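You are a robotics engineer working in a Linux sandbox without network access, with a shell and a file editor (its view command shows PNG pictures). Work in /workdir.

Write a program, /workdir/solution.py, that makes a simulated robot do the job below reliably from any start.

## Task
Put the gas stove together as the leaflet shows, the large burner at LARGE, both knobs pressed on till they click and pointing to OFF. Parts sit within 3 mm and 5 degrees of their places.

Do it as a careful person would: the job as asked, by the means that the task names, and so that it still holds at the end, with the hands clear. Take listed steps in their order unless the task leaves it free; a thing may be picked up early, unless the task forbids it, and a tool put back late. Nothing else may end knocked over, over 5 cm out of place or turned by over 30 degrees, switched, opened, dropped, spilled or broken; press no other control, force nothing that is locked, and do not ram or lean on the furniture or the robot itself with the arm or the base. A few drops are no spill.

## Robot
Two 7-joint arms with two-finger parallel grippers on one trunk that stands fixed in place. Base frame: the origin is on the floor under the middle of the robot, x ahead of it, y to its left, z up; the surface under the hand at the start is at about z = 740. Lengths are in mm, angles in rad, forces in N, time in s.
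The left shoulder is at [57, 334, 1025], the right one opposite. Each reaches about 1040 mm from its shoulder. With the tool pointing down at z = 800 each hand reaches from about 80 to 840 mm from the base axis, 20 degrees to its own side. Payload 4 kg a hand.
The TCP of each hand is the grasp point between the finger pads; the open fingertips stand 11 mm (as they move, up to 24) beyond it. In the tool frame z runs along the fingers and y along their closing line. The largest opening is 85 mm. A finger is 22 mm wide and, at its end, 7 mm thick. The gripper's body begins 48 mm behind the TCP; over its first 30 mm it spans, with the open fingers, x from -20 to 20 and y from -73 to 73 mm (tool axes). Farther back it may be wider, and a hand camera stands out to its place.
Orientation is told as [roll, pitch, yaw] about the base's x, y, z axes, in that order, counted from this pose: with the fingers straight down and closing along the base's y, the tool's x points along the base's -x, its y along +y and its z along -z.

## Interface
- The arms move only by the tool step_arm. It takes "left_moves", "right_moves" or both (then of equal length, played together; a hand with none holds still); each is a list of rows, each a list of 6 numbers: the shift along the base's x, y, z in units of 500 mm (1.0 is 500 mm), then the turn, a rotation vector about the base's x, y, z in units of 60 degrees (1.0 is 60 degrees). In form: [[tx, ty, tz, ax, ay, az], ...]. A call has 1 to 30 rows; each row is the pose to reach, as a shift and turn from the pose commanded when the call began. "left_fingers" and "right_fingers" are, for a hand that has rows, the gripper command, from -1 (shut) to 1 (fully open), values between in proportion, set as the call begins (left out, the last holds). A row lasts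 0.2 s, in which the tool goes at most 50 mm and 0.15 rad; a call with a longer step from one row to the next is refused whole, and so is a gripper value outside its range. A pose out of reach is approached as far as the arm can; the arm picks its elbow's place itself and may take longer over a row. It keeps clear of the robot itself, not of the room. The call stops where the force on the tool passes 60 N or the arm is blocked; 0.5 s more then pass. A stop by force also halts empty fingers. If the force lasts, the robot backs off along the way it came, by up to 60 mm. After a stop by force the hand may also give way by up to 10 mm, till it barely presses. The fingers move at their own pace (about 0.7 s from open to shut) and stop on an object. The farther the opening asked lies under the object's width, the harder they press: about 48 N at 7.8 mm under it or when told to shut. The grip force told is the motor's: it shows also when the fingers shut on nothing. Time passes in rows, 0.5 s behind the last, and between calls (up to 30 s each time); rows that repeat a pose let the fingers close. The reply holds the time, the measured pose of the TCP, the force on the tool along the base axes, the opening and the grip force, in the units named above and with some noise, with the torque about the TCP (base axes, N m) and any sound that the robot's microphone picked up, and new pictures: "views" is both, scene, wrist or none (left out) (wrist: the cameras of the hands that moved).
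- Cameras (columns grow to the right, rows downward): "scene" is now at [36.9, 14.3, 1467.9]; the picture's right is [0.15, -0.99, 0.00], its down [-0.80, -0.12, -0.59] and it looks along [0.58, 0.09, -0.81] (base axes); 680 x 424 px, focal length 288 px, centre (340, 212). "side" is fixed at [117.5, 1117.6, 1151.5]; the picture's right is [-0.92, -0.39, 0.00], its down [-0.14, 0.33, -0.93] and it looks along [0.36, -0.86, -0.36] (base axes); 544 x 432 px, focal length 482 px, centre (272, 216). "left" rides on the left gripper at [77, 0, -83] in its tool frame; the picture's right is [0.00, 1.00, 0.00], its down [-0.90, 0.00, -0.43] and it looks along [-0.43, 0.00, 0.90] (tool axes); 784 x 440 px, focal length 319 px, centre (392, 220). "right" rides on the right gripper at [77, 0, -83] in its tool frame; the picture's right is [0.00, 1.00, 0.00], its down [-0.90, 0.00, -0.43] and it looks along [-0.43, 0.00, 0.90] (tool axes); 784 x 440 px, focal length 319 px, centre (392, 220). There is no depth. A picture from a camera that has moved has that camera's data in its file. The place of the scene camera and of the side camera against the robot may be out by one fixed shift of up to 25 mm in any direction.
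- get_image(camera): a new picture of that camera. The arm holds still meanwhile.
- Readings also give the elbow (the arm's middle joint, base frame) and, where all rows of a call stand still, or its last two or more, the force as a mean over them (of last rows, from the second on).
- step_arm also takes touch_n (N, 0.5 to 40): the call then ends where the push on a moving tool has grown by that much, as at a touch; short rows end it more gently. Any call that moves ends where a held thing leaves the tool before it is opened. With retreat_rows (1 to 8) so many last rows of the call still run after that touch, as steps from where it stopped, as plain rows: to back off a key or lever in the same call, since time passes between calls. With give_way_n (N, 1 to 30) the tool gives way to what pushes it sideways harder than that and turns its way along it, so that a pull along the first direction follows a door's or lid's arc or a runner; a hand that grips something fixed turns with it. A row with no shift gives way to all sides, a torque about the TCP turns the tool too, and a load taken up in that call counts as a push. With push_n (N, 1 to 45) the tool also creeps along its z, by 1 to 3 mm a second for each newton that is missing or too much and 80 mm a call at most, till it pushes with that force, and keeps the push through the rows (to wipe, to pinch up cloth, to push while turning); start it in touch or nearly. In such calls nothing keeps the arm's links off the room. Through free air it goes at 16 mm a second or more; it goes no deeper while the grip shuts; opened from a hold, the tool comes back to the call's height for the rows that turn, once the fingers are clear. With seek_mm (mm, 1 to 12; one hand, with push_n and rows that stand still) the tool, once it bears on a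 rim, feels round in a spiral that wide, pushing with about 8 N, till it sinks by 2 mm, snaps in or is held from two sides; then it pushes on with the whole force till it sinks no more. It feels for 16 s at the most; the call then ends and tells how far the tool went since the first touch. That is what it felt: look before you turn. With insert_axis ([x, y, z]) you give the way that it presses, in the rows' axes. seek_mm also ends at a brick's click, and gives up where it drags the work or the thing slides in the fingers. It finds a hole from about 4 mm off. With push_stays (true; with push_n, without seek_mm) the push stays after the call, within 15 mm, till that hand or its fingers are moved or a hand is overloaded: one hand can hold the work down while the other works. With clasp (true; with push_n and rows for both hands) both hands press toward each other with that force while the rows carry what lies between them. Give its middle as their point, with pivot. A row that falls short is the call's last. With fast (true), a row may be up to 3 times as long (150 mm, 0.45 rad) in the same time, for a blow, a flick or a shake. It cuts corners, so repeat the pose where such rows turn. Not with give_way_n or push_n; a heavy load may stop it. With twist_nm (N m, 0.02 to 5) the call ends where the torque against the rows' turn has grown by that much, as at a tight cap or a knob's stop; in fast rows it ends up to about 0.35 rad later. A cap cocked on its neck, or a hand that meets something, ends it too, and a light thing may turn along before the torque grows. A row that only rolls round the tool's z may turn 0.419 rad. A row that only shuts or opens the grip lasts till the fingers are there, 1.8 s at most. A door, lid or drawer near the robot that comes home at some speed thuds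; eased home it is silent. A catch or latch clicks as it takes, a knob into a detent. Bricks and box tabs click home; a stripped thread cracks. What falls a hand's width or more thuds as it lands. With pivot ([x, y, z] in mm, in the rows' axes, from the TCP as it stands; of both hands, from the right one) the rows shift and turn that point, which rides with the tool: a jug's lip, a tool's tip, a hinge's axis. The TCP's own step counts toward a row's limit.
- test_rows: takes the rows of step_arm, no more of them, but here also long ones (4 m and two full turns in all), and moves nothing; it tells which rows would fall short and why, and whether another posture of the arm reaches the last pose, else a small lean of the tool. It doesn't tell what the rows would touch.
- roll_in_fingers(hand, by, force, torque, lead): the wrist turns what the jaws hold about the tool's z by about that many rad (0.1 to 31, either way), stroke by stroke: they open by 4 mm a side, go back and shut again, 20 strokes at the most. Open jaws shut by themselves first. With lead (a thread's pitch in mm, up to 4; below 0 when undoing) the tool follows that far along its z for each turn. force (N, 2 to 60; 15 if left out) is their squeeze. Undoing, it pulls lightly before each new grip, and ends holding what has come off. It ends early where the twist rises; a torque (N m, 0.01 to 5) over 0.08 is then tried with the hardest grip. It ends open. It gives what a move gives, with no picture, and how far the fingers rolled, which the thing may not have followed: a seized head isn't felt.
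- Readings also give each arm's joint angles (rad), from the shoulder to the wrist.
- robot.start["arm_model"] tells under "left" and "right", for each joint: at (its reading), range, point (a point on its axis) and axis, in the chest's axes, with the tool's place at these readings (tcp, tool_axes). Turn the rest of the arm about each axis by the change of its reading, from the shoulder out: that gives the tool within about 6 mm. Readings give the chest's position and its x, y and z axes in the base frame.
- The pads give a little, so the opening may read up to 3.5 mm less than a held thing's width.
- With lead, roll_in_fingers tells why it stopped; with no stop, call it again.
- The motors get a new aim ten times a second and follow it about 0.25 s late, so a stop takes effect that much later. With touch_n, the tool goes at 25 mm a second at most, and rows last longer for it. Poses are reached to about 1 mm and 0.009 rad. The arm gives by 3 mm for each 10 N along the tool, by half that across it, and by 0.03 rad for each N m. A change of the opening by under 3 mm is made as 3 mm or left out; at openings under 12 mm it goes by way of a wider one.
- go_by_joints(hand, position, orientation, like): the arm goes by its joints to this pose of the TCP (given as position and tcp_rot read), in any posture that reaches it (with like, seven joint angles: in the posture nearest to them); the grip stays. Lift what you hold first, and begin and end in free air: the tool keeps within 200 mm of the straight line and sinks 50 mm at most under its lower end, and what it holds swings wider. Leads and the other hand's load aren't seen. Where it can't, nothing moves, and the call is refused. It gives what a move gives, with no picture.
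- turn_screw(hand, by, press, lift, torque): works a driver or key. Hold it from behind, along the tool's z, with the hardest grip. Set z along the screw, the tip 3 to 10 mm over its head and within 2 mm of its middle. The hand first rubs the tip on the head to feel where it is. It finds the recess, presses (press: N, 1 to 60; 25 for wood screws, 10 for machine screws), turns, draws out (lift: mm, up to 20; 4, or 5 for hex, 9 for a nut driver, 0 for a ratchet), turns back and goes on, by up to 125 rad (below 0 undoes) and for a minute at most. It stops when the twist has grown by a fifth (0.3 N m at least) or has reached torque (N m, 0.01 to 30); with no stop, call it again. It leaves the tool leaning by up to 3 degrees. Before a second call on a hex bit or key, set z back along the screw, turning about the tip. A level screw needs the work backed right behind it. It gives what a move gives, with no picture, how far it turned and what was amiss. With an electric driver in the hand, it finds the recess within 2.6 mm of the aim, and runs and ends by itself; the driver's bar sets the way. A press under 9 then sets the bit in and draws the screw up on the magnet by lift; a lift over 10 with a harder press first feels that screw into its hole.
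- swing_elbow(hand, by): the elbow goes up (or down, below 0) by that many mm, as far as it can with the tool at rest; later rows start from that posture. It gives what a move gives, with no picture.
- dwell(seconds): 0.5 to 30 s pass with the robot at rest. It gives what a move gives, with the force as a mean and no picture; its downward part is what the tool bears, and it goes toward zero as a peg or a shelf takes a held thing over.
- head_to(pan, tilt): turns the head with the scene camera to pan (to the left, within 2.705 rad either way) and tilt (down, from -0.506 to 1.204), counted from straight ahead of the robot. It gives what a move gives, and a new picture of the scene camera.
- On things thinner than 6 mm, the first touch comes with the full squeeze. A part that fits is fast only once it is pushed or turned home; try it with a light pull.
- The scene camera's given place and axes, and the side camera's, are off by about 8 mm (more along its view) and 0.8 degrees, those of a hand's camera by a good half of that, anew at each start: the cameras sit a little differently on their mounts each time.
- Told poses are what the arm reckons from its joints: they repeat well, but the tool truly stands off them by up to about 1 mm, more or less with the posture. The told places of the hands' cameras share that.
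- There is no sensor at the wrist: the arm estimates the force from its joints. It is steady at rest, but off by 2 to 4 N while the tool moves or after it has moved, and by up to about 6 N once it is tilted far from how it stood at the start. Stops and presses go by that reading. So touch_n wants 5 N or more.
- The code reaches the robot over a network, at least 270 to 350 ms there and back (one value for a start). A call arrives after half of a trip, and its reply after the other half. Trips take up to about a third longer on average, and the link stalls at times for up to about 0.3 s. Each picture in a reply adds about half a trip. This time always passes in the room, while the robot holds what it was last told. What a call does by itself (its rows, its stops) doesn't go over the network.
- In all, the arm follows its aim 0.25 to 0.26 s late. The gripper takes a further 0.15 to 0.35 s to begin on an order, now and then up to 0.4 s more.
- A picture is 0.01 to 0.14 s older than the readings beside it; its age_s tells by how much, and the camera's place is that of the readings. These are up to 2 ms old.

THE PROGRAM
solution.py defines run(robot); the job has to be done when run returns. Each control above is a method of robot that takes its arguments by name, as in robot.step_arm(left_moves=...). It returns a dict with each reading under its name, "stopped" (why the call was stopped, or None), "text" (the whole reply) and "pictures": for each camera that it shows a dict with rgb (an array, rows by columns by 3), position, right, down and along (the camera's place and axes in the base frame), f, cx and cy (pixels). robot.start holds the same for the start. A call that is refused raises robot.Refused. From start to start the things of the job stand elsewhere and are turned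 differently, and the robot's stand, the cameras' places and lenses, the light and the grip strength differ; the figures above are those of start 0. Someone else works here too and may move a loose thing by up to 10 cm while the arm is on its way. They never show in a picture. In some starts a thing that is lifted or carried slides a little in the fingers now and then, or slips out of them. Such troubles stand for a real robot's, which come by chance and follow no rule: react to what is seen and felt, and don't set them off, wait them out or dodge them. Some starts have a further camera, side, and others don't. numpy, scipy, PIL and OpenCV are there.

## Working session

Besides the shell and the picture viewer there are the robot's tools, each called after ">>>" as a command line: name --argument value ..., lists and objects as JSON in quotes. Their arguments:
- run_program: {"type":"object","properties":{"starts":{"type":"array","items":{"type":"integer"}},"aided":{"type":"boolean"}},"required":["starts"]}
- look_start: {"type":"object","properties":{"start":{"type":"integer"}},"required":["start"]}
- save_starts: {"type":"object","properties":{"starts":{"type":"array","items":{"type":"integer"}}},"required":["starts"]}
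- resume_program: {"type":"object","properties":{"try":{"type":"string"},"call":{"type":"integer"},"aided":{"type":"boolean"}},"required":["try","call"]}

Start 0 reads:
clock: 0.0
left_position: [408.0, 211.6, 1120.4]
left_tcp_rot: [0.0, 0.0, 0.0]
left_ft_force: [0.0, 0.0, 0.0]
left_moment: [0.0, 0.0, 0.0]
left_grip_width: 85.3
left_grasp_force: 0.2
left_joint angles: [-0.621, 0.41, -1.417, 1.456, 0.405, 1.614, 2.379]
left_elbow: [185.0, 433.0, 1412.9]
right_position: [501.4, -210.5, 1058.9]
right_tcp_rot: [0.0, -0.002, 0.002]
right_ft_force: [0.0, 0.0, 0.0]
right_moment: [0.0, 0.0, 0.0]
right_grip_width: 85.3
right_grasp_force: 0.0
right_joint angles: [-0.323, 0.527, -0.998, 1.354, 0.44, 1.489, 2.499]
right_elbow: [253.9, -404.0, 1391.1]
chest position: [0.1, -0.0, 1024.6]
chest axes: [[1.0, 0.0004, 0.0], [-0.0004, 1.0, 0.0], [0.0, 0.0, 1.0]]
head pan, tilt: [0.152, 0.942]
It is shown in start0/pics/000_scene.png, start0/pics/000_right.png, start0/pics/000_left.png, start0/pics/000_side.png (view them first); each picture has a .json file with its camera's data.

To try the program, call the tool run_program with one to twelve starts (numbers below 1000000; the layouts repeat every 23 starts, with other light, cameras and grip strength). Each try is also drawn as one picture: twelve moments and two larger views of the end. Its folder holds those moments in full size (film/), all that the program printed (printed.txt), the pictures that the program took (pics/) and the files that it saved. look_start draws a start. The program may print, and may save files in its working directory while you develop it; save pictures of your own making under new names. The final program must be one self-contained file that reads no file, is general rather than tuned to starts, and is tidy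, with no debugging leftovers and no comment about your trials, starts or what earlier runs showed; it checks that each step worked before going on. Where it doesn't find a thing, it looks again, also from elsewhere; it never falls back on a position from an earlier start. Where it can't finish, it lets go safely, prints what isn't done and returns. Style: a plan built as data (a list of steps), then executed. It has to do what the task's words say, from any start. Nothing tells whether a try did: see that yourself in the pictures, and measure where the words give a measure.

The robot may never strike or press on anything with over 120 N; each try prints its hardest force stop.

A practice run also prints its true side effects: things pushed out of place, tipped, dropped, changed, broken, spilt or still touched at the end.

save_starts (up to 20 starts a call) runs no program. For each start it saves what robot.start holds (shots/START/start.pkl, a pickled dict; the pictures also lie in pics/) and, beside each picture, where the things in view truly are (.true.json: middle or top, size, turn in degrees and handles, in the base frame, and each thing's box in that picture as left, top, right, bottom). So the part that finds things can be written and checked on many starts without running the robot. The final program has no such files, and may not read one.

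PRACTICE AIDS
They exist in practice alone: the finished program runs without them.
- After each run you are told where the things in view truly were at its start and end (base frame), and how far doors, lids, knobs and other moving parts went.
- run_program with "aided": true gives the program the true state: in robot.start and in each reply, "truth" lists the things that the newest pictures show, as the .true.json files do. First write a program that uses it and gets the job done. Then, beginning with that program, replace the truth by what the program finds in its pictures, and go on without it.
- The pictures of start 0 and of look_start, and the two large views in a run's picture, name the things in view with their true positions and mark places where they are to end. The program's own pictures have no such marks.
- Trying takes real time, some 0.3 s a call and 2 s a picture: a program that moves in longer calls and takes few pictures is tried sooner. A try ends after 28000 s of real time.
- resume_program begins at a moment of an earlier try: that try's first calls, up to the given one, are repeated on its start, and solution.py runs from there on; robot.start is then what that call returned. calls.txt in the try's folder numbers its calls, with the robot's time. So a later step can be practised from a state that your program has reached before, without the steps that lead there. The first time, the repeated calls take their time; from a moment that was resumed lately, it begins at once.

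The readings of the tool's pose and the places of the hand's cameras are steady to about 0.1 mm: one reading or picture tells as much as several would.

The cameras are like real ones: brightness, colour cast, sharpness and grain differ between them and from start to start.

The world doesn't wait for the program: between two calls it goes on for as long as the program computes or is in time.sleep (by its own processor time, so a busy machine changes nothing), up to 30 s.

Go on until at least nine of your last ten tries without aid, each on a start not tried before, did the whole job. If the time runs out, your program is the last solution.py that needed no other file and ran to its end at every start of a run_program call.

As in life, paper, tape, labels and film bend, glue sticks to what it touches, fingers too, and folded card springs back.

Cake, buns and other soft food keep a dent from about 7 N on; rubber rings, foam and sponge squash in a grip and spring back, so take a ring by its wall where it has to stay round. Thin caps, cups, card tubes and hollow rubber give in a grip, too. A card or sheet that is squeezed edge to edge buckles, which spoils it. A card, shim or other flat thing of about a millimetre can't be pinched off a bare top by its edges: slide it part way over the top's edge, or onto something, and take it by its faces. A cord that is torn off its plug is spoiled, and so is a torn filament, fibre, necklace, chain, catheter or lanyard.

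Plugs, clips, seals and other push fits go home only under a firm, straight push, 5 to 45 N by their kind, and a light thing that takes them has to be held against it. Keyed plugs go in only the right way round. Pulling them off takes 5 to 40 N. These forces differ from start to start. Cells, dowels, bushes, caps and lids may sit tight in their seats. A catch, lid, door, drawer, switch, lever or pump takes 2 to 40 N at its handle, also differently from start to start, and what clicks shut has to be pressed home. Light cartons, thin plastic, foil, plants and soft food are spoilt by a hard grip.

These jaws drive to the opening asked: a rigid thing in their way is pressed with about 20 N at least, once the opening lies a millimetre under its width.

```bash
cd /workdir; ls -laR . | head -50; for f in start0/pics/*.json; do echo $f; cat $f; echo; done; nproc; free -g; python3 -V
```

```text
.:
total 16
drwxr-xr-x  4 agent agent 4096 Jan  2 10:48 .
drwxr-xr-x 22 root  root  4096 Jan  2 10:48 ..
drwxr-xr-x  2 agent agent 4096 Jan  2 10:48 pics
drwxr-xr-x  3 agent agent 4096 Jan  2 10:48 start0

./pics:
total 8
drwxr-xr-x 2 agent agent 4096 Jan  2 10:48 .
drwxr-xr-x 4 agent agent 4096 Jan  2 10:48 ..

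./start0:
total 12
drwxr-xr-x 3 agent agent 4096 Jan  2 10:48 .
drwxr-xr-x 4 agent agent 4096 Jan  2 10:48 ..
drwxr-xr-x 2 agent agent 4096 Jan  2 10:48 pics

./start0/pics:
total 1620
drwxr-xr-x 2 agent agent   4096 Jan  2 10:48 .
drwxr-xr-x 3 agent agent   4096 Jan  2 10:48 ..
-rw-r--r-- 1 agent agent    191 Jan  1  1970 000_left.json
-rw-r--r-- 1 agent agent 470017 Jan  1  1970 000_left.png
-rw-r--r-- 1 agent agent    196 Jan  1  1970 000_right.json
-rw-r--r-- 1 agent agent 473332 Jan  1  1970 000_right.png
-rw-r--r-- 1 agent agent    193 Jan  1  1970 000_scene.json
-rw-r--r-- 1 agent agent 358350 Jan  1  1970 000_scene.png
-rw-r--r-- 1 agent agent    197 Jan  1  1970 000_side.json
-rw-r--r-- 1 agent agent 323589 Jan  1  1970 000_side.png
start0/pics/000_left.json
{"position": [332.1, 212.0, 1203.3], "right": [0.0001, 1.0, -0.0011], "down": [0.902, 0.0005, 0.4319], "along": [0.4319, -0.0011, -0.902], "f": 318.7, "cx": 392.0, "cy": 220.0, "age_s": 0.03}
start0/pics/000_right.json
{"position": [424.3, -209.5, 1141.7], "right": [-0.0011, 1.0, -0.0014], "down": [0.9013, 0.0016, 0.4333], "along": [0.4333, -0.0008, -0.9013], "f": 318.7, "cx": 392.0, "cy": 220.0, "age_s": 0.026}
start0/pics/000_scene.json
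{"position": [36.9, 14.3, 1467.9], "right": [0.1522, -0.9883, 0.0], "down": [-0.7998, -0.1232, -0.5875], "along": [0.5806, 0.0894, -0.8092], "f": 288.4, "cx": 340.0, "cy": 212.0, "age_s": 0.02}
start0/pics/000_side.json
{"position": [117.5, 1117.6, 1151.5], "right": [-0.922, -0.3871, 0.0], "down": [-0.1406, 0.3348, -0.9317], "along": [0.3607, -0.8591, -0.3632], "f": 481.9, "cx": 272.0, "cy": 216.0, "age_s": 0.031}
2
               total        used        free      shared  buff/cache   available
Mem:               3           0           3           0           0           3
Swap:              0           0           0
Python 3.13.15
```

View /workdir/start0/pics/000_scene.png

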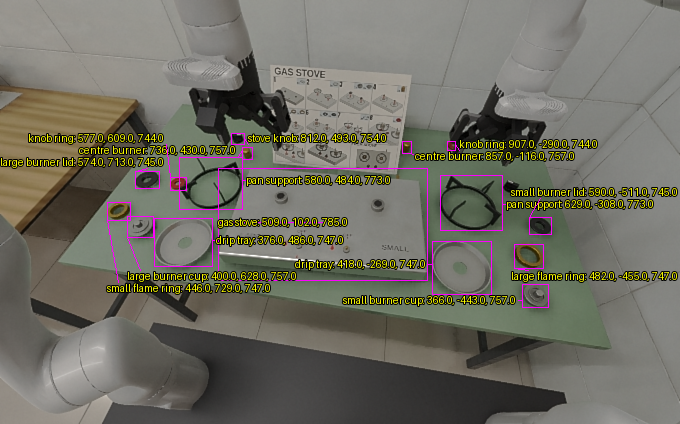

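View /workdir/start0/pics/000_right.png

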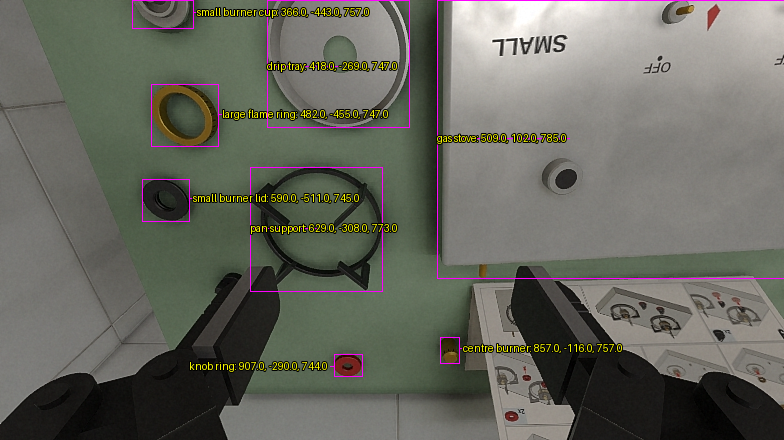

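View /workdir/start0/pics/000_left.png

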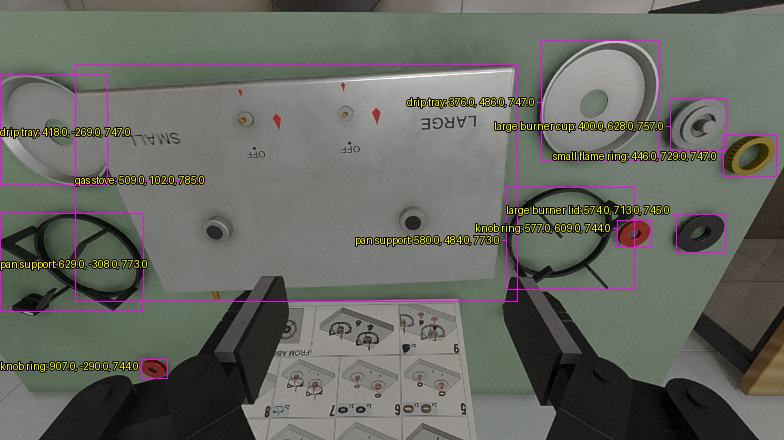

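View /workdir/start0/pics/000_side.png

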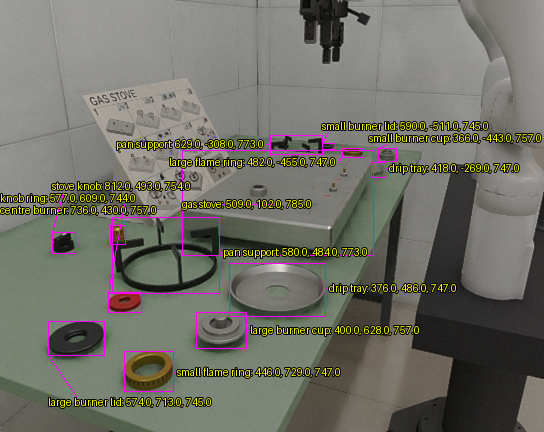

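>>> save_starts --starts '[0,1,2,3,4,5,6,7,8,9,10,11]'

```text
shots/0: start.pkl, pics/000_scene.true.json, pics/000_right.true.json, pics/000_left.true.json, pics/000_side.true.json
shots/1: start.pkl, pics/000_scene.true.json, pics/000_right.true.json, pics/000_left.true.json, pics/000_side.true.json
shots/2: start.pkl, pics/000_scene.true.json, pics/000_right.true.json, pics/000_left.true.json, pics/000_side.true.json
shots/3: start.pkl, pics/000_scene.true.json, pics/000_right.true.json, pics/000_left.true.json, pics/000_side.true.json
shots/4: start.pkl, pics/000_scene.true.json, pics/000_right.true.json, pics/000_left.true.json, pics/000_side.true.json
shots/5: start.pkl, pics/000_scene.true.json, pics/000_right.true.json, pics/000_left.true.json, pics/000_side.true.json
shots/6: start.pkl, pics/000_scene.true.json, pics/000_right.true.json, pics/000_left.true.json, pics/000_side.true.json
shots/7: start.pkl, pics/000_scene.true.json, pics/000_right.true.json, pics/000_left.true.json, pics/000_side.true.json
shots/8: start.pkl, pics/000_scene.true.json, pics/000_right.true.json, pics/000_left.true.json, pics/000_side.true.json
shots/9: start.pkl, pics/000_scene.true.json, pics/000_right.true.json, pics/000_left.true.json, pics/000_side.true.json
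shots/10: start.pkl, pics/000_scene.true.json, pics/000_right.true.json, pics/000_left.true.json, pics/000_side.true.json
shots/11: start.pkl, pics/000_scene.true.json, pics/000_right.true.json, pics/000_left.true.json, pics/000_side.true.json
```

>>> save_starts --starts '[12,13,14,15,16,17,18,19,20,21,22]'

```text
shots/12: start.pkl, pics/000_scene.true.json, pics/000_right.true.json, pics/000_left.true.json, pics/000_side.true.json
shots/13: start.pkl, pics/000_scene.true.json, pics/000_right.true.json, pics/000_left.true.json, pics/000_side.true.json
shots/14: start.pkl, pics/000_scene.true.json, pics/000_right.true.json, pics/000_left.true.json, pics/000_side.true.json
shots/15: start.pkl, pics/000_scene.true.json, pics/000_right.true.json, pics/000_left.true.json, pics/000_side.true.json
shots/16: start.pkl, pics/000_scene.true.json, pics/000_right.true.json, pics/000_left.true.json, pics/000_side.true.json
shots/17: start.pkl, pics/000_scene.true.json, pics/000_right.true.json, pics/000_left.true.json, pics/000_side.true.json
shots/18: start.pkl, pics/000_scene.true.json, pics/000_right.true.json, pics/000_left.true.json, pics/000_side.true.json
shots/19: start.pkl, pics/000_scene.true.json, pics/000_right.true.json, pics/000_left.true.json, pics/000_side.true.json
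shots/20: start.pkl, pics/000_scene.true.json, pics/000_right.true.json, pics/000_left.true.json, pics/000_side.true.json
shots/21: start.pkl, pics/000_scene.true.json, pics/000_right.true.json, pics/000_left.true.json, pics/000_side.true.json
shots/22: start.pkl, pics/000_scene.true.json, pics/000_right.true.json, pics/000_left.true.json, pics/000_side.true.json
```

```bash
cd /workdir; ls -R shots/0; python3 -c "
import json
d=json.load(open('shots/0/pics/000_scene.true.json'))
print(type(d))
for t in (d if isinstance(d,list) else d.get('things',d)): print(t)
"; python3 -c "
import pickle
d=pickle.load(open('shots/0/start.pkl','rb'))
for k,v in d.items():
    if k=='pictures': print(k,{a:list(b.keys()) for a,b in v.items()})
    else: print(k,str(v)[:2500])
"
```

```text
shots/0:
pics
start.pkl

shots/0/pics:
000_left.json
000_left.png
000_left.true.json
000_right.json
000_right.png
000_right.true.json
000_scene.json
000_scene.png
000_scene.true.json
000_side.json
000_side.png
000_side.true.json
<class 'dict'>
{'name': 'gas stove', 'centre': [509.0, 102.0, 785.0], 'size': [520.0, 335.0, 90.0], 'yaw': -87.0, 'tilt': 0, 'foot_top_z': [740.0, 830.0], 'box': [218, 168, 427, 280]}
{'name': 'drip tray', 'centre': [376.0, 486.0, 747.0], 'size': [152.0, 152.0, 14.0], 'yaw': -92.0, 'tilt': 0, 'foot_top_z': [740.0, 754.0], 'box': [154, 218, 212, 266]}
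{'name': 'large burner cup', 'centre': [400.0, 628.0, 757.0], 'size': [68.0, 68.0, 35.0], 'yaw': -108.0, 'tilt': 0, 'foot_top_z': [740.0, 775.0], 'box': [127, 216, 153, 237]}
{'name': 'large flame ring', 'centre': [482.0, -455.0, 747.0], 'size': [68.0, 68.0, 15.0], 'yaw': -86.0, 'tilt': 0, 'foot_top_z': [740.0, 755.0], 'box': [514, 244, 543, 268]}
{'name': 'centre burner', 'centre': [736.0, 430.0, 757.0], 'size': [26.0, 26.0, 34.0], 'yaw': 128.0, 'tilt': 0, 'foot_top_z': [740.0, 774.0], 'box': [242, 147, 252, 159]}
{'name': 'pan support', 'centre': [580.0, 484.0, 773.0], 'size': [165.0, 165.0, 66.0], 'yaw': -89.0, 'tilt': 0, 'foot_top_z': [740.0, 806.0], 'box': [179, 157, 242, 209]}
{'name': 'large burner lid', 'centre': [574.0, 713.0, 745.0], 'size': [70.0, 70.0, 11.0], 'yaw': 147.0, 'tilt': 0, 'foot_top_z': [740.0, 751.0], 'box': [135, 171, 159, 188]}
{'name': 'knob ring', 'centre': [577.0, 609.0, 744.0], 'size': [48.0, 48.0, 8.0], 'yaw': -96.0, 'tilt': 0, 'foot_top_z': [740.0, 748.0], 'box': [170, 177, 186, 190]}
{'name': 'drip tray', 'centre': [418.0, -269.0, 747.0], 'size': [152.0, 152.0, 14.0], 'yaw': -82.0, 'tilt': 0, 'foot_top_z': [740.0, 754.0], 'box': [432, 241, 491, 294]}
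{'name': 'small burner cup', 'centre': [366.0, -443.0, 757.0], 'size': [56.0, 56.0, 35.0], 'yaw': -152.0, 'tilt': 0, 'foot_top_z': [740.0, 775.0], 'box': [522, 284, 548, 307]}
{'name': 'small flame ring', 'centre': [446.0, 729.0, 747.0], 'size': [56.0, 56.0, 15.0], 'yaw': 17.0, 'tilt': 0, 'foot_top_z': [740.0, 755.0], 'box': [107, 202, 130, 220]}
{'name': 'centre burner', 'centre': [857.0, -116.0, 757.0], 'size': [26.0, 26.0, 34.0], 'yaw': 90.0, 'tilt': 0, 'foot_top_z': [740.0, 774.0], 'box': [402, 141, 411, 153]}
{'name': 'pan support', 'centre': [629.0, -308.0, 773.0], 'size': [165.0, 165.0, 66.0], 'yaw': -90.0, 'tilt': 0, 'foot_top_z': [740.0, 806.0], 'box': [440, 175, 502, 230]}
{'name': 'small burner lid', 'centre': [590.0, -511.0, 745.0], 'size': [58.0, 58.0, 11.0], 'yaw': 155.0, 'tilt': 0, 'foot_top_z': [740.0, 751.0], 'box': [529, 217, 551, 234]}
{'name': 'knob ring', 'centre': [907.0, -290.0, 744.0], 'size': [48.0, 48.0, 8.0], 'yaw': 50.0, 'tilt': 0, 'foot_top_z': [740.0, 748.0], 'box': [447, 141, 455, 150]}
{'name': 'stove knob', 'centre': [812.0, 493.0, 754.0], 'size': [38.0, 37.0, 28.0], 'yaw': -174.0, 'tilt': 0, 'foot_top_z': [740.0, 768.0], 'box': [231, 133, 244, 144]}
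stopped None
text clock: 0.0
left_position: [408.0, 211.6, 1120.4]
left_tcp_rot: [0.0, 0.0, 0.0]
left_ft_force: [0.0, 0.0, 0.0]
left_moment: [0.0, 0.0, 0.0]
left_grip_width: 85.3
left_grasp_force: 0.2
left_joint angles: [-0.621, 0.41, -1.417, 1.456, 0.405, 1.614, 2.379]
left_elbow: [185.0, 433.0, 1412.9]
right_position: [501.4, -210.5, 1058.9]
right_tcp_rot: [0.0, -0.002, 0.002]
right_ft_force: [0.0, 0.0, 0.0]
right_moment: [0.0, 0.0, 0.0]
right_grip_width: 85.3
right_grasp_force: 0.0
right_joint angles: [-0.323, 0.527, -0.998, 1.354, 0.44, 1.489, 2.499]
right_elbow: [253.9, -404.0, 1391.1]
chest position: [0.1, -0.0, 1024.6]
chest axes: [[1.0, 0.0004, 0.0], [-0.0004, 1.0, 0.0], [0.0, 0.0, 1.0]]
head pan, tilt: [0.152, 0.942]
clock 0.0
left_position [408.0, 211.6, 1120.4]
left_tcp_rot [0.0, 0.0, 0.0]
left_ft_force [0.0, 0.0, 0.0]
left_moment [0.0, 0.0, 0.0]
left_grip_width 85.3
left_grasp_force 0.2
left_joint angles [-0.621, 0.41, -1.417, 1.456, 0.405, 1.614, 2.379]
left_elbow [185.0, 433.0, 1412.9]
right_position [501.4, -210.5, 1058.9]
right_tcp_rot [0.0, -0.002, 0.002]
right_ft_force [0.0, 0.0, 0.0]
right_moment [0.0, 0.0, 0.0]
right_grip_width 85.3
right_grasp_force 0.0
right_joint angles [-0.323, 0.527, -0.998, 1.354, 0.44, 1.489, 2.499]
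right_elbow [253.9, -404.0, 1391.1]
chest position [0.1, -0.0, 1024.6]
chest axes [[1.0, 0.0004, 0.0], [-0.0004, 1.0, 0.0], [0.0, 0.0, 1.0]]
head pan, tilt [0.152, 0.942]
pictures {'scene': ['position', 'right', 'down', 'along', 'f', 'cx', 'cy', 'age_s', 'rgb'], 'right': ['position', 'right', 'down', 'along', 'f', 'cx', 'cy', 'age_s', 'rgb'], 'left': ['position', 'right', 'down', 'along', 'f', 'cx', 'cy', 'age_s', 'rgb'], 'side': ['position', 'right', 'down', 'along', 'f', 'cx', 'cy', 'age_s', 'rgb']}
arm_model {'left': {'at': [-0.62169, 0.40998, -1.41721, 1.45543, 0.40527, 1.61513, 2.37871], 'range': [[-3.05433, 3.05433], [-2.19911, 2.19911], [-3.05433, 3.05433], [0.03491, 2.53073], [-3.05433, 3.05433], [-2.04204, 2.04204], [-3.05433, 3.05433]], 'point': [[60.0, 330.0, -128.4], [56.9, 334.4, 0.0], [121.3, 388.4, 192.9], [185.4, 433.1, 388.4], [331.8, 285.1, 400.3], [408.2, 211.9, 405.0], [408.2, 211.6, 237.6]], 'axis': [[0.0, 0.0, -1.0], [-0.5824, 0.8129, 0.0], [0.324, 0.2322, 0.9171], [0.6477, 0.6522, -0.394], [0.7223, -0.6901, 0.045], [0.6908, 0.723, 0.0], [0.0005, -0.0005, -1.0]], 'slides': [False, False, False, False, False, False, False], 'tcp': [408.2, 211.6, 95.5], 'tool_axes': [[-1.0, -0.0003, -0.0005], [-0.0003, 1.0, -0.0005], [0.0005, -0.0005, -1.0]]}, 'right': {'at': [-0.32358, 0.52691, -0.99763, 1.3549, 0.43965, 1.48807, 2.49861], 'range': [[-3.05433, 3.05433], [-2.19911, 2.19911], [-3.05433, 3.05433], [0.03491, 2.53073], [-3.05433, 3.05433], [-2.04204, 2.04204], [-3.05433, 3.05433]], 'point': [[60.0, -330.0, -128.4], [58.3, -335.1, 0.0], [156.6, -374.8, 181.8], [253.6, -403.7, 366.4], [416.4, -274.2, 352.2], [500.8, -210.7, 343.5], [501.1, -210.7, 176.1]], 'axis': [[0.0, 0.0, 1.0], [0.3179, 0.9481, 0.0], [-0.4768, 0.1599, -0.8644], [-0.5161, 0.745, 0.4225],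 [-0.7972, -0.5983, 0.0812], [-0.6004, 0.7997, -0.002], [-0.0024, 0.0007, 1.0]], 'slides': [False, False, False, False, False, False, False], 'tcp': [501.4, -210.8, 34.0], 'tool_axes': [[-1.0, -0.0009, -0.0024], [-0.0009, 1.0, -0.0007], [0.0024, -0.0007, -1.0]]}}
```

```bash
cd /workdir; cat > truth.py <<'E'
import json,glob,pickle
def things(s):
    out=[]
    for f in sorted(glob.glob(f'/workdir/shots/{s}/pics/*.true.json')):
        d=json.load(open(f))
        for t in d['things']:
            if not any(o['name']==t['name'] and o['centre']==t['centre'] for o in out): out.append(t)
    return out
def start(s): return pickle.load(open(f'/workdir/shots/{s}/start.pkl','rb'))
E
python3 -c "
import json
d=json.load(open('shots/0/pics/000_scene.true.json'))
print({k:v for k,v in d.items() if k!='things'})
from truth import *
ab={'gas stove':'STOVE','drip tray':'T','large burner cup':'CL','small burner cup':'CS','large flame ring':'FL','small flame ring':'FS','centre burner':'B','pan support':'P','large burner lid':'LL','small burner lid':'LS','knob ring':'R','stove knob':'K'}
for s in range(23):
    T=things(s); S=start(s)
    T.sort(key=lambda t:ab.get(t['name'],t['name']))
    st=[t for t in T if t['name']=='gas stove'][0]
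    print(s,len(T),st['centre'],st['size'],st['yaw'],st['foot_top_z'],list(S['pictures']), ' '.join('%s(%d,%d)'%(ab.get(t['name'],t['name']),t['centre'][0],t['centre'][1]) for t in T if t is not st))
"
```

```text
{'time_s': 0.0}
0 16 [509.0, 102.0, 785.0] [520.0, 335.0, 90.0] -87.0 [740.0, 830.0] ['scene', 'right', 'left', 'side'] B(736,430) B(857,-116) CL(400,628) CS(366,-443) FL(482,-455) FS(446,729) K(812,493) LL(574,713) LS(590,-511) P(580,484) P(629,-308) R(577,609) R(907,-290) T(376,486) T(418,-269)
1 16 [452.0, -117.0, 785.0] [520.0, 335.0, 90.0] -90.0 [740.0, 830.0] ['scene', 'right', 'left', 'side'] B(715,332) B(689,-444) CL(549,532) CS(304,-723) FL(407,-700) FS(374,459) K(684,518) LL(565,435) LS(600,-630) P(561,292) P(564,-488) R(702,206) R(513,-736) T(361,311) T(324,-517)
2 16 [498.0, 94.0, 785.0] [520.0, 335.0, 90.0] -89.0 [740.0, 830.0] ['scene', 'right', 'left', 'side'] B(781,432) B(707,-223) CL(521,626) CS(330,-530) FL(421,-428) FS(673,434) K(740,621) LL(622,621) LS(577,-443) P(531,467) P(545,-278) R(428,616) R(714,-304) T(328,486) T(332,-278)
3 16 [513.0, -50.0, 785.0] [520.0, 335.0, 90.0] -90.0 [740.0, 830.0] ['scene', 'right', 'left', 'side'] B(717,192) B(877,-425) CL(397,554) CS(353,-644) FL(480,-658) FS(510,475) K(842,202) LL(698,589) LS(461,-556) P(604,312) P(595,-428) R(697,496) R(781,-421) T(419,325) T(413,-407)
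4 16 [508.0, -55.0, 785.0] [520.0, 335.0, 90.0] -92.0 [740.0, 830.0] ['scene', 'right', 'left', 'side'] B(878,187) B(746,-350) CL(307,516) CS(357,-600) FL(500,-647) FS(414,512) K(736,392) LL(658,563) LS(838,-555) P(583,337) P(591,-449) R(735,254) R(884,-340) T(380,312) T(395,-422)
5 16 [494.0, 15.0, 785.0] [520.0, 335.0, 90.0] -90.0 [740.0, 830.0] ['scene', 'right', 'left', 'side'] B(754,362) B(587,-292) CL(478,629) CS(328,-599) FL(471,-595) FS(261,557) K(772,507) LL(600,565) LS(772,-499) P(574,380) P(526,-412) R(397,576) R(753,-380) T(338,405) T(342,-450)
6 16 [439.0, -49.0, 785.0] [520.0, 335.0, 90.0] -93.0 [740.0, 830.0] ['scene', 'right', 'left', 'side'] B(733,299) B(793,-281) CL(301,496) CS(331,-679) FL(448,-619) FS(679,558) K(593,507) LL(778,455) LS(671,-679) P(545,328) P(548,-475) R(468,521) R(794,-412) T(366,325) T(348,-450)
7 16 [449.0, 49.0, 785.0] [520.0, 335.0, 90.0] -91.0 [740.0, 830.0] ['scene', 'right', 'left', 'side'] B(658,416) B(807,-188) CL(292,597) CS(363,-526) FL(705,-530) FS(737,456) K(708,546) LL(441,661) LS(522,-573) P(526,459) P(516,-372) R(562,615) R(812,-271) T(346,446) T(314,-321)
8 16 [475.0, -57.0, 785.0] [520.0, 335.0, 90.0] -88.0 [740.0, 830.0] ['scene', 'right', 'left', 'side'] B(720,174) B(706,-321) CL(437,542) CS(448,-654) FL(605,-594) FS(538,554) K(815,434) LL(676,512) LS(841,-586) P(637,355) P(567,-428) R(802,326) R(749,-394) T(441,382) T(371,-503)
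9 16 [447.0, -44.0, 785.0] [520.0, 335.0, 90.0] -94.0 [740.0, 830.0] ['scene', 'right', 'left', 'side'] B(664,221) B(611,-369) CL(267,480) CS(306,-579) FL(619,-677) FS(354,474) K(795,260) LL(688,515) LS(400,-676) P(621,344) P(539,-486) R(517,503) R(728,-429) T(393,338) T(341,-428)
10 16 [505.0, 48.0, 785.0] [520.0, 335.0, 90.0] -89.0 [740.0, 830.0] ['scene', 'right', 'left', 'side'] B(781,348) B(703,-255) CL(409,621) CS(362,-479) FL(526,-533) FS(300,561) K(779,527) LL(556,629) LS(731,-346) P(587,467) P(555,-338) R(865,312) R(776,-256) T(395,417) T(364,-346)
11 16 [467.0, 18.0, 785.0] [520.0, 335.0, 90.0] -90.0 [740.0, 830.0] ['scene', 'right', 'left', 'side'] B(859,304) B(735,-335) CL(419,605) CS(367,-547) FL(247,-539) FS(799,445) K(728,374) LL(648,571) LS(463,-623) P(533,408) P(558,-395) R(700,303) R(586,-570) T(315,413) T(344,-375)
12 16 [513.0, 104.0, 785.0] [520.0, 335.0, 90.0] -87.0 [740.0, 830.0] ['scene', 'right', 'left', 'side'] B(810,298) B(725,-323) CL(348,682) CS(348,-528) FL(608,-510) FS(479,673) K(806,564) LL(597,719) LS(448,-493) P(620,486) P(597,-279) R(703,643) R(833,-293) T(388,509) T(402,-317)
13 16 [462.0, 50.0, 785.0] [520.0, 335.0, 90.0] -90.0 [740.0, 830.0] ['scene', 'right', 'left', 'side'] B(691,336) B(551,-260) CL(345,647) CS(281,-496) FL(598,-540) FS(499,669) K(696,461) LL(613,604) LS(394,-444) P(524,421) P(530,-381) R(488,580) R(734,-238) T(325,406) T(324,-313)
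14 16 [500.0, -11.0, 785.0] [520.0, 335.0, 90.0] -93.0 [740.0, 830.0] ['scene', 'right', 'left', 'side'] B(753,326) B(735,-324) CL(430,542) CS(556,-622) FL(380,-524) FS(686,573) K(604,526) LL(871,472) LS(657,-566) P(573,387) P(591,-403) R(848,378) R(863,-247) T(376,395) T(386,-385)
15 16 [508.0, 42.0, 785.0] [520.0, 335.0, 90.0] -88.0 [740.0, 830.0] ['scene', 'right', 'left', 'side'] B(761,360) B(790,-331) CL(684,614) CS(458,-537) FL(593,-508) FS(458,597) K(531,551) LL(844,392) LS(714,-549) P(595,428) P(592,-322) R(749,438) R(883,-357) T(392,451) T(399,-339)
16 16 [462.0, 0.0, 785.0] [520.0, 335.0, 90.0] -90.0 [740.0, 830.0] ['scene', 'right', 'left', 'side'] B(678,309) B(826,-223) CL(319,525) CS(522,-627) FL(695,-600) FS(450,560) K(761,598) LL(593,614) LS(308,-518) P(545,378) P(577,-376) R(710,450) R(850,-433) T(358,371) T(333,-366)
17 16 [462.0, 0.0, 785.0] [520.0, 335.0, 90.0] -90.0 [740.0, 830.0] ['scene', 'right', 'left', 'side'] B(745,284) B(723,-429) CL(296,584) CS(630,-606) FL(446,-569) FS(478,542) K(579,521) LL(692,600) LS(329,-628) P(533,364) P(529,-379) R(845,306) R(787,-380) T(322,378) T(318,-364)
18 16 [467.0, -2.0, 785.0] [520.0, 335.0, 90.0] -97.0 [740.0, 830.0] ['scene', 'right', 'left', 'side'] B(700,272) B(760,-358) CL(384,586) CS(339,-602) FL(381,-509) FS(488,553) K(573,505) LL(783,335) LS(511,-580) P(545,378) P(549,-399) R(693,510) R(796,-472) T(325,425) T(361,-375)
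19 16 [469.0, 55.0, 785.0] [520.0, 335.0, 90.0] -91.0 [740.0, 830.0] ['scene', 'right', 'left', 'side'] B(700,392) B(750,-252) CL(416,601) CS(576,-478) FL(483,-503) FS(674,590) K(815,537) LL(778,328) LS(372,-518) P(577,427) P(606,-330) R(505,647) R(658,-587) T(374,419) T(385,-320)
20 16 [514.0, 1.0, 785.0] [520.0, 335.0, 90.0] -91.0 [740.0, 830.0] ['scene', 'right', 'left', 'side'] B(823,176) B(756,-370) CL(461,575) CS(607,-560) FL(419,-619) FS(745,354) K(610,588) LL(761,514) LS(425,-521) P(608,391) P(594,-370) R(915,292) R(511,-519) T(366,402) T(382,-370)
21 16 [462.0, 50.0, 785.0] [520.0, 335.0, 90.0] -90.0 [740.0, 830.0] ['scene', 'right', 'left', 'side'] B(727,333) B(666,-185) CL(330,655) CS(367,-566) FL(583,-456) FS(475,634) K(668,556) LL(760,511) LS(464,-517) P(539,441) P(607,-308) R(746,399) R(831,-323) T(346,423) T(325,-315)
22 16 [528.0, 49.0, 785.0] [520.0, 335.0, 90.0] -95.0 [740.0, 830.0] ['scene', 'right', 'left', 'side'] B(818,358) B(696,-397) CL(512,584) CS(468,-473) FL(347,-515) FS(603,635) K(774,477) LL(386,580) LS(690,-480) P(595,428) P(575,-329) R(781,557) R(761,-353) T(384,430) T(366,-330)
```

```bash
cd /workdir; python3 -c "
from PIL import Image
ims=[Image.open(f'shots/{s}/pics/000_scene.png').convert('RGB') for s in (1,2,3,4)]
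print([i.size for i in ims])
W=Image.new('RGB',(1400,880))
for i,m in enumerate(ims): W.paste(m,((i%2)*700,(i//2)*440))
W.save('pics/m.png')
from truth import *
for s in range(23):
  S=start(s); print(s,[(k,p['rgb'].shape[:2],p['f']) for k,p in S['pictures'].items()],S['pictures']['scene']['position'],S['left_position'],S['right_position'],S['head pan, tilt'])
"
```

```text
[(680, 424), (680, 424), (680, 424), (680, 424)]
0 [('scene', (424, 680), 288.4), ('right', (440, 784), 318.7), ('left', (440, 784), 318.7), ('side', (432, 544), 481.9)] [  36.9   14.3 1467.9] [408.0, 211.6, 1120.4] [501.4, -210.5, 1058.9] [0.152, 0.942]
1 [('scene', (424, 680), 301.2), ('right', (440, 784), 318.7), ('left', (440, 784), 318.7), ('side', (432, 544), 533.9)] [  26.8  -16.6 1458.7] [541.8, 46.8, 1093.0] [435.1, -447.9, 1123.3] [-0.197, 1.047]
2 [('scene', (424, 680), 282.6), ('right', (440, 784), 318.7), ('left', (440, 784), 318.7), ('side', (432, 544), 512.1)] [  32.9    3.7 1463. ] [505.3, 279.4, 1082.2] [437.2, -141.9, 1108.5] [0.04, 0.998]
3 [('scene', (424, 680), 302.0), ('right', (440, 784), 318.7), ('left', (440, 784), 318.7), ('side', (432, 544), 465.6)] [  38.7   -5.1 1468.8] [374.1, 39.3, 1050.3] [488.7, -391.9, 1019.8] [-0.054, 0.934]
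4 [('scene', (424, 680), 314.0), ('right', (440, 784), 318.7), ('left', (440, 784), 318.7), ('side', (432, 544), 414.7)] [  36.2   -3.1 1466.2] [373.7, 41.0, 1047.9] [469.1, -394.3, 1015.2] [-0.033, 0.962]
5 [('scene', (424, 680), 326.4), ('right', (440, 784), 318.7), ('left', (440, 784), 318.7), ('side', (432, 544), 496.1)] [ 2.8400e+01 -1.2000e+00  1.4587e+03] [439.1, 135.1, 1063.2] [523.3, -345.8, 1014.8] [-0.014, 1.047]
6 [('scene', (424, 680), 285.8), ('right', (440, 784), 318.7), ('left', (440, 784), 318.7), ('side', (432, 544), 593.5)] [  33.1   -9.4 1463.5] [452.7, 78.8, 1070.0] [430.8, -330.0, 1093.5] [-0.105, 0.991]
7 [('scene', (424, 680), 257.7), ('right', (440, 784), 318.7), ('left', (440, 784), 318.7), ('side', (432, 544), 458.5)] [  31.9    4.5 1462. ] [423.5, 178.9, 1076.9] [487.3, -240.7, 1059.6] [0.052, 1.009]
8 [('scene', (424, 680), 265.2), ('right', (440, 784), 318.7), ('left', (440, 784), 318.7), ('side', (432, 544), 506.2)] [  33.7   -8.4 1463.9] [539.4, 63.3, 1109.6] [456.2, -361.8, 1048.7] [-0.094, 0.986]
9 [('scene', (424, 680), 342.9), ('right', (440, 784), 318.7), ('left', (440, 784), 318.7), ('side', (432, 544), 499.5)] [  31.8   -8.4 1462.1] [376.5, 16.9, 1044.6] [499.0, -384.9, 1043.9] [-0.094, 1.007]
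10 [('scene', (424, 680), 312.4), ('right', (440, 784), 318.7), ('left', (440, 784), 318.7), ('side', (432, 544), 473.8)] [  35.1   10.3 1465.5] [431.2, 159.2, 1100.1] [511.8, -183.0, 1019.3] [0.112, 0.969]
11 [('scene', (424, 680), 265.8), ('right', (440, 784), 318.7), ('left', (440, 784), 318.7), ('side', (432, 544), 593.5)] [  34.     3.4 1463.9] [440.7, 130.8, 1107.6] [506.5, -369.6, 1041.4] [0.038, 0.988]
12 [('scene', (424, 680), 284.7), ('right', (440, 784), 318.7), ('left', (440, 784), 318.7), ('side', (432, 544), 487.9)] [  35.5    9.7 1466. ] [428.3, 168.3, 1107.9] [415.0, -199.0, 1079.3] [0.105, 0.965]
13 [('scene', (424, 680), 296.0), ('right', (440, 784), 318.7), ('left', (440, 784), 318.7), ('side', (432, 544), 593.5)] [  30.5    9.4 1461. ] [439.1, 136.6, 1116.4] [463.0, -284.7, 1065.7] [0.108, 1.019]
14 [('scene', (424, 680), 279.7), ('right', (440, 784), 318.7), ('left', (440, 784), 318.7), ('side', (432, 544), 466.8)] [ 3.6300e+01 -1.4000e+00  1.4663e+03] [443.2, 122.2, 1095.9] [439.3, -320.1, 1074.3] [-0.016, 0.962]
15 [('scene', (424, 680), 321.9), ('right', (440, 784), 318.7), ('left', (440, 784), 318.7), ('side', (432, 544), 506.3)] [3.7800e+01 7.0000e-01 1.4679e+03] [433.9, 151.9, 1052.1] [397.0, -232.3, 1100.6] [0.007, 0.944]
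16 [('scene', (424, 680), 298.3), ('right', (440, 784), 318.7), ('left', (440, 784), 318.7), ('side', (432, 544), 425.3)] [  33.8    2.1 1463.6] [425.5, 175.6, 1089.3] [421.2, -185.1, 1078.2] [0.023, 0.99]
17 [('scene', (424, 680), 253.1), ('right', (440, 784), 318.7), ('left', (440, 784), 318.7), ('side', (432, 544), 593.5)] [3.2500e+01 1.4000e+00 1.4624e+03] [533.4, 103.1, 1018.2] [485.1, -245.7, 1066.0] [0.014, 1.004]
18 [('scene', (424, 680), 278.0), ('right', (440, 784), 318.7), ('left', (440, 784), 318.7), ('side', (432, 544), 443.4)] [  33.5   -2.9 1463.4] [453.6, 70.4, 1099.7] [443.3, -314.4, 1059.0] [-0.033, 0.991]
19 [('scene', (424, 680), 324.2), ('right', (440, 784), 318.7), ('left', (440, 784), 318.7), ('side', (432, 544), 593.5)] [  33.6    5.6 1463.6] [443.2, 122.4, 1095.9] [407.9, -212.2, 1114.6] [0.061, 0.99]
20 [('scene', (424, 680), 312.6), ('right', (440, 784), 318.7), ('left', (440, 784), 318.7), ('side', (432, 544), 593.5)] [  35.8   -2.  1465.7] [440.3, 132.9, 1061.6] [421.0, -185.7, 1072.8] [-0.023, 0.967]
21 [('scene', (424, 680), 287.0), ('right', (440, 784), 318.7), ('left', (440, 784), 318.7), ('side', (432, 544), 497.4)] [  30.1    7.3 1460.3] [442.2, 124.7, 1110.1] [395.2, -235.2, 1102.2] [0.084, 1.026]
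22 [('scene', (424, 680), 352.2), ('right', (440, 784), 318.7), ('left', (440, 784), 318.7), ('side', (432, 544), 552.6)] [  35.7    3.2 1465.7] [510.7, 185.6, 1041.1] [415.8, -196.3, 1072.7] [0.035, 0.967]
```

View /workdir/pics/m.png

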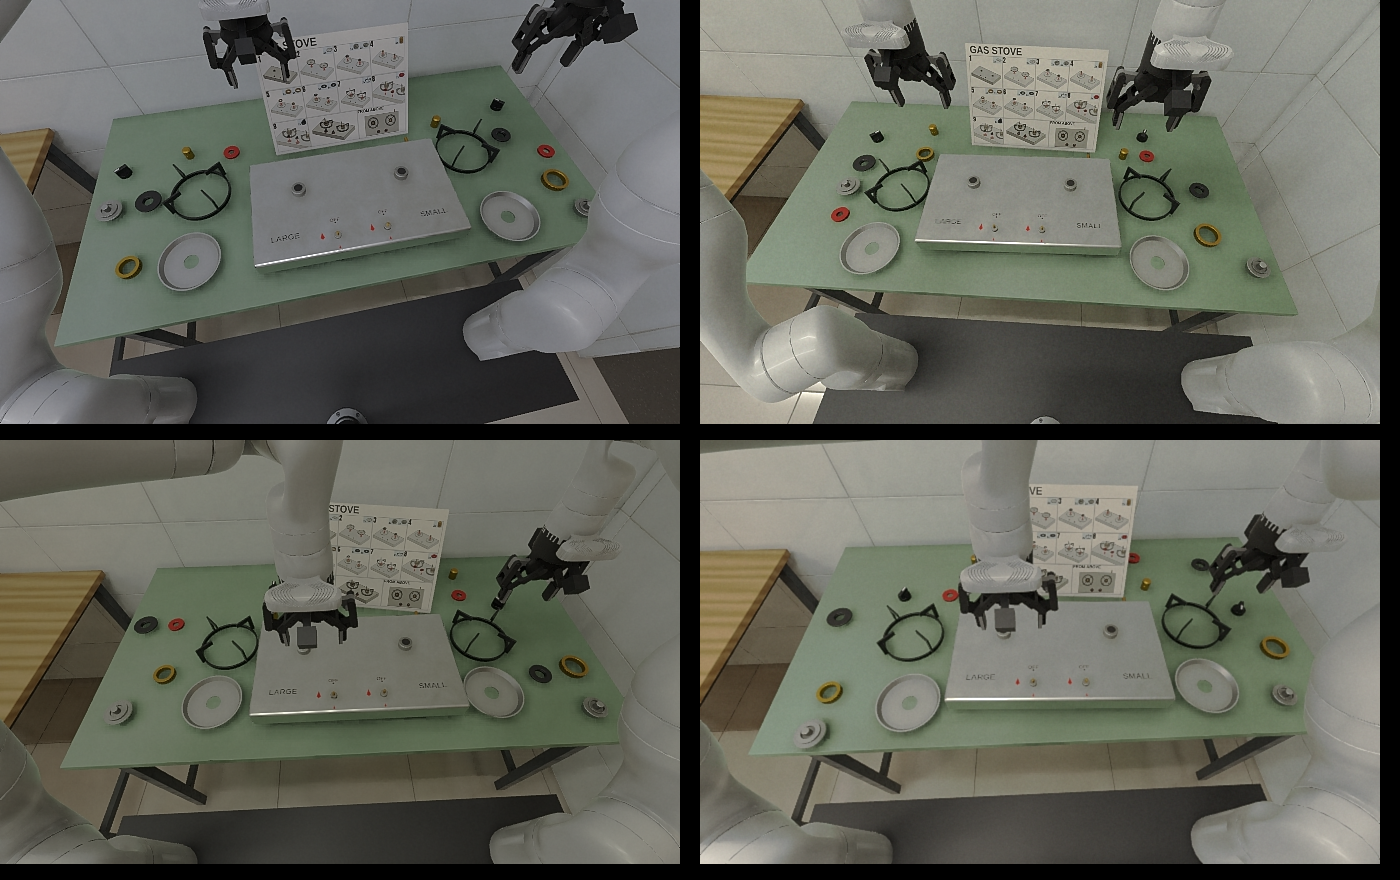

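```bash
cd /workdir; mkdir -p dev; cat > dev/base.py <<'E'
import numpy as np, cv2, pickle
from scipy.spatial.transform import Rotation as Rot
R0=np.diag([-1.,1,-1])
def rot(r,p,y): return Rot.from_euler('xyz',[r,p,y]).as_matrix()@R0
class Arm:
    def __init__(s,robot,h):
        s.r=robot;s.h=h;s.take(robot.start);s.p=s.mp.copy();s.R=s.mR.copy()
    def take(s,rep):
        s.rep=rep
        if s.h+'_position' in rep:
            s.mp=np.array(rep[s.h+'_position'],float);s.mR=rot(*rep[s.h+'_tcp_rot'])
    def go(s,p=None,R=None,step=45,astep=.13,fingers=None,hold=0,**kw):
        p=s.p if p is None else np.array(p,float);R=s.R if R is None else R
        d=p-s.p;w=Rot.from_matrix(R@s.R.T).as_rotvec()
        n=max(1,int(np.ceil(max(np.linalg.norm(d)/step,np.linalg.norm(w)/astep))))
        if n+hold>30:
            s.go(s.p+d/2,Rot.from_rotvec(w/2).as_matrix()@s.R,step,astep,fingers);return s.go(p,R,step,astep,fingers,hold,**kw)
        rows=[list(np.r_[d/500,w/(np.pi/3)]*min(1,(i+1)/n)) for i in range(n+hold)]
        a={s.h+'_moves':[[float(x) for x in r] for r in rows]}
        if fingers is not None:a[s.h+'_fingers']=float(fingers)
        rep=s.r.step_arm(**a,**kw);s.take(rep)
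        if rep['stopped']:
            print('STOP',rep['stopped']);s.p=s.mp.copy();s.R=s.mR.copy()
        else: s.p=p;s.R=R
        return rep
    def pic(s): return s.r.get_image(camera=s.h)['pictures'][s.h]
    def camto(s,target,dist,R):
        ax=R@np.array([-.43,0,.9]);c=np.array(target,float)-ax*dist
        return s.go(c-R@np.array([77.,0,-83]),R,hold=2)
E
cat dev/base.py > solution.py; cat >> solution.py <<'E'
def run(robot):
    L=Arm(robot,'left');Rr=Arm(robot,'right')
    Rr.go([450,-450,1050])
    r=robot.head_to(pan=0.15,tilt=0.8); print(r['text'])
    for y in (200,120,40):
      for z in (940,860):
        rep=L.camto([760+(z-860)*.4,y,z],215,rot(0,-.55,0))
        print(L.mp,L.p)
        L.pic()
    print(rep['text'])
    print(robot.test_rows(left_moves=[[0.1,0,0,0,0,0],[1,0,0,0,0,0]]))
E
```

```text
(no output)
```

>>> run_program --starts '[0]'

```text
start 0: the program ran to its end; ended at 19 s after 15 calls; force stops 0; side effects: none; picture: runs/003_start0/film.png
truly, at the start (base frame, mm): gas stove middle [509.0, 102.0, 785.0], turned -87.0 degrees; drip tray middle [376.0, 486.0, 747.0], turned -92.0 degrees; large burner cup middle [400.0, 628.0, 757.0], turned -108.0 degrees; large flame ring middle [482.0, -455.0, 747.0], turned -86.0 degrees; centre burner middle [736.0, 430.0, 757.0], turned 128.0 degrees; pan support middle [580.0, 484.0, 773.0], turned -89.0 degrees; large burner lid middle [574.0, 713.0, 745.0], turned 147.0 degrees; knob ring middle [577.0, 609.0, 744.0], turned -96.0 degrees; drip tray middle [418.0, -269.0, 747.0], turned -82.0 degrees; small burner cup middle [366.0, -443.0, 757.0], turned -152.0 degrees; small flame ring middle [446.0, 729.0, 747.0], turned 17.0 degrees; centre burner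 middle [857.0, -116.0, 757.0], turned 90.0 degrees; pan support middle [629.0, -308.0, 773.0], turned -90.0 degrees; small burner lid middle [590.0, -511.0, 745.0], turned 155.0 degrees; knob ring middle [907.0, -290.0, 744.0], turned 50.0 degrees; stove knob middle [812.0, 493.0, 754.0], turned -174.0 degrees
truly, at the end (base frame, mm): gas stove middle [509.0, 102.0, 785.0], turned -87.0 degrees; drip tray middle [376.0, 486.0, 747.0], turned -92.0 degrees; large burner cup middle [400.0, 628.0, 757.0], turned -108.0 degrees; large flame ring middle [482.0, -455.0, 747.0], turned -86.0 degrees; centre burner middle [736.0, 430.0, 757.0], turned 128.0 degrees; pan support middle [580.0, 484.0, 773.0], turned -89.0 degrees; large burner lid middle [574.0, 713.0, 745.0], turned 147.0 degrees; knob ring middle [577.0, 609.0, 744.0], turned -96.0 degrees; drip tray middle [418.0, -269.0, 747.0], turned -82.0 degrees; small burner cup middle [366.0, -443.0, 757.0], turned -152.0 degrees; small flame ring middle [446.0, 729.0, 747.0], turned 17.0 degrees; centre burner middle [857.0, -116.0, 757.0], turned 90.0 degrees; pan support middle [629.0, -308.0, 773.0], turned -90.0 degrees; small burner lid middle [590.0, -511.0, 745.0], turned 155.0 degrees; knob ring middle [907.0, -290.0, 744.0], turned 50.0 degrees; stove knob middle [812.0, 493.0, 754.0], turned -174.0 degrees
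clock: 4.1
left_position: [408.1, 211.6, 1120.3]
left_tcp_rot: [0.0, 0.0, 0.0]
left_ft_force: [0.1, -1.4, 0.5]
left_moment: [0.26, 0.04, -0.08]
left_grip_width: 85.3
left_grasp_force: 0.1
left_joint angles: [-0.621, 0.41, -1.417, 1.456, 0.405, 1.614, 2.379]
left_elbow: [185.0, 433.0, 1412.9]
right_position: [450.6, -449.6, 1050.5]
right_tcp_rot: [-0.002, -0.002, 0.002]
right_ft_force: [0.6, -1.4, -1.0]
right_moment: [0.18, 0.07, -0.12]
right_grip_width: 85.3
right_grasp_force: 0.0
right_joint angles: [-1.089, 0.51, -1.251, 1.534, 0.489, 1.449, 2.96]
right_elbow: [143.9, -512.1, 1395.0]
chest position: [0.1, -0.0, 1024.6]
chest axes: [[1.0, 0.0, 0.0], [0.0, 1.0, 0.0], [0.0, 0.0, 1.0]]
head pan, tilt: [0.148, 0.799]
[ 720.8  200.3 1025.7] [ 721.07155734  200.         1026.128442  ]
[689.1 199.7 945.9] [689.07155734 200.         946.128442  ]
[ 721.5  119.7 1026. ] [ 721.07155734  120.         1026.128442  ]
[689.1 119.9 946.2] [689.07155734 120.         946.128442  ]
[ 721.    39.6 1026.1] [ 721.07155734   40.         1026.128442  ]
[689.3  40.5 946.4] [689.07155734  40.         946.128442  ]
clock: 18.4
left_position: [689.3, 40.5, 946.4]
left_tcp_rot: [-0.002, -0.55, 0.002]
left_ft_force: [-1.9, -0.5, 0.3]
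left_mean force: [-0.93, -0.67, -0.34]
left_moment: [0.15, -0.14, -0.03]
left_grip_width: 85.3
left_grasp_force: 0.0
left_joint angles: [0.12, 0.862, -0.881, 1.316, 1.211, 1.025, 1.885]
left_elbow: [374.8, 300.0, 1302.1]
right_position: [450.5, -449.6, 1050.4]
right_tcp_rot: [-0.002, -0.002, 0.002]
right_ft_force: [1.1, -1.2, 1.9]
right_mean force: [1.08, -1.28, 1.93]
right_moment: [0.14, 0.16, -0.07]
right_grip_width: 85.3
right_grasp_force: 0.1
right_joint angles: [-1.089, 0.51, -1.251, 1.534, 0.489, 1.449, 2.96]
right_elbow: [143.9, -512.1, 1395.0]
left joints allow a turn about the tool's z of: [1.222, -6.283]
chest position: [0.1, -0.0, 1024.6]
chest axes: [[1.0, 0.0, 0.0], [0.0, 1.0, 0.0], [0.0, 0.0, 1.0]]
head pan, tilt: [0.148, 0.799]
{'stopped': None, 'text': 'left hand would fall short: row 2 (row 2: joint 4 at its end (1 is at the shoulder); short by 315.0 mm and 0.0 rad; no clear posture reaches the last pose from here)', 'left hand would fall short': 'row 2 (row 2: joint 4 at its end (1 is at the shoulder); short by 315.0 mm and 0.0 rad; no clear posture reaches the last pose from here)', 'pictures': {}}
```

```bash
cd /workdir; ls runs/003_start0 runs/003_start0/pics; cat runs/003_start0/calls.txt | cut -c1-200 | head; python3 -c "
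from PIL import Image
import glob
fs=sorted(glob.glob('runs/003_start0/pics/*left.png'))
print(fs)
fs=fs[-6:]
W=Image.new('RGB',(784*2,440*3))
for i,f in enumerate(fs): W.paste(Image.open(f).rotate(180),((i%2)*784,(i//2)*440))
W.save('pics/m.png')
"
```

```text
runs/003_start0:
calls.txt
film
film.png
pics
printed.txt
solution.py

runs/003_start0/pics:
000_left.json
000_left.png
000_right.json
000_right.png
000_scene.json
000_scene.png
000_side.json
000_side.png
002_scene.json
002_scene.png
004_left.json
004_left.png
007_left.json
007_left.png
009_left.json
009_left.png
011_left.json
011_left.png
014_left.json
014_left.png
016_left.json
016_left.png
1 2.7 s step_arm
2 4.1 s head_to
3 7.1 s step_arm
4 7.4 s get_image
5 9.3 s step_arm
6 9.6 s get_image
7 11.6 s step_arm
8 12.0 s get_image
9 13.8 s step_arm
10 14.1 s get_image
['runs/003_start0/pics/000_left.png', 'runs/003_start0/pics/004_left.png', 'runs/003_start0/pics/007_left.png', 'runs/003_start0/pics/009_left.png', 'runs/003_start0/pics/011_left.png', 'runs/003_start0/pics/014_left.png', 'runs/003_start0/pics/016_left.png']
```

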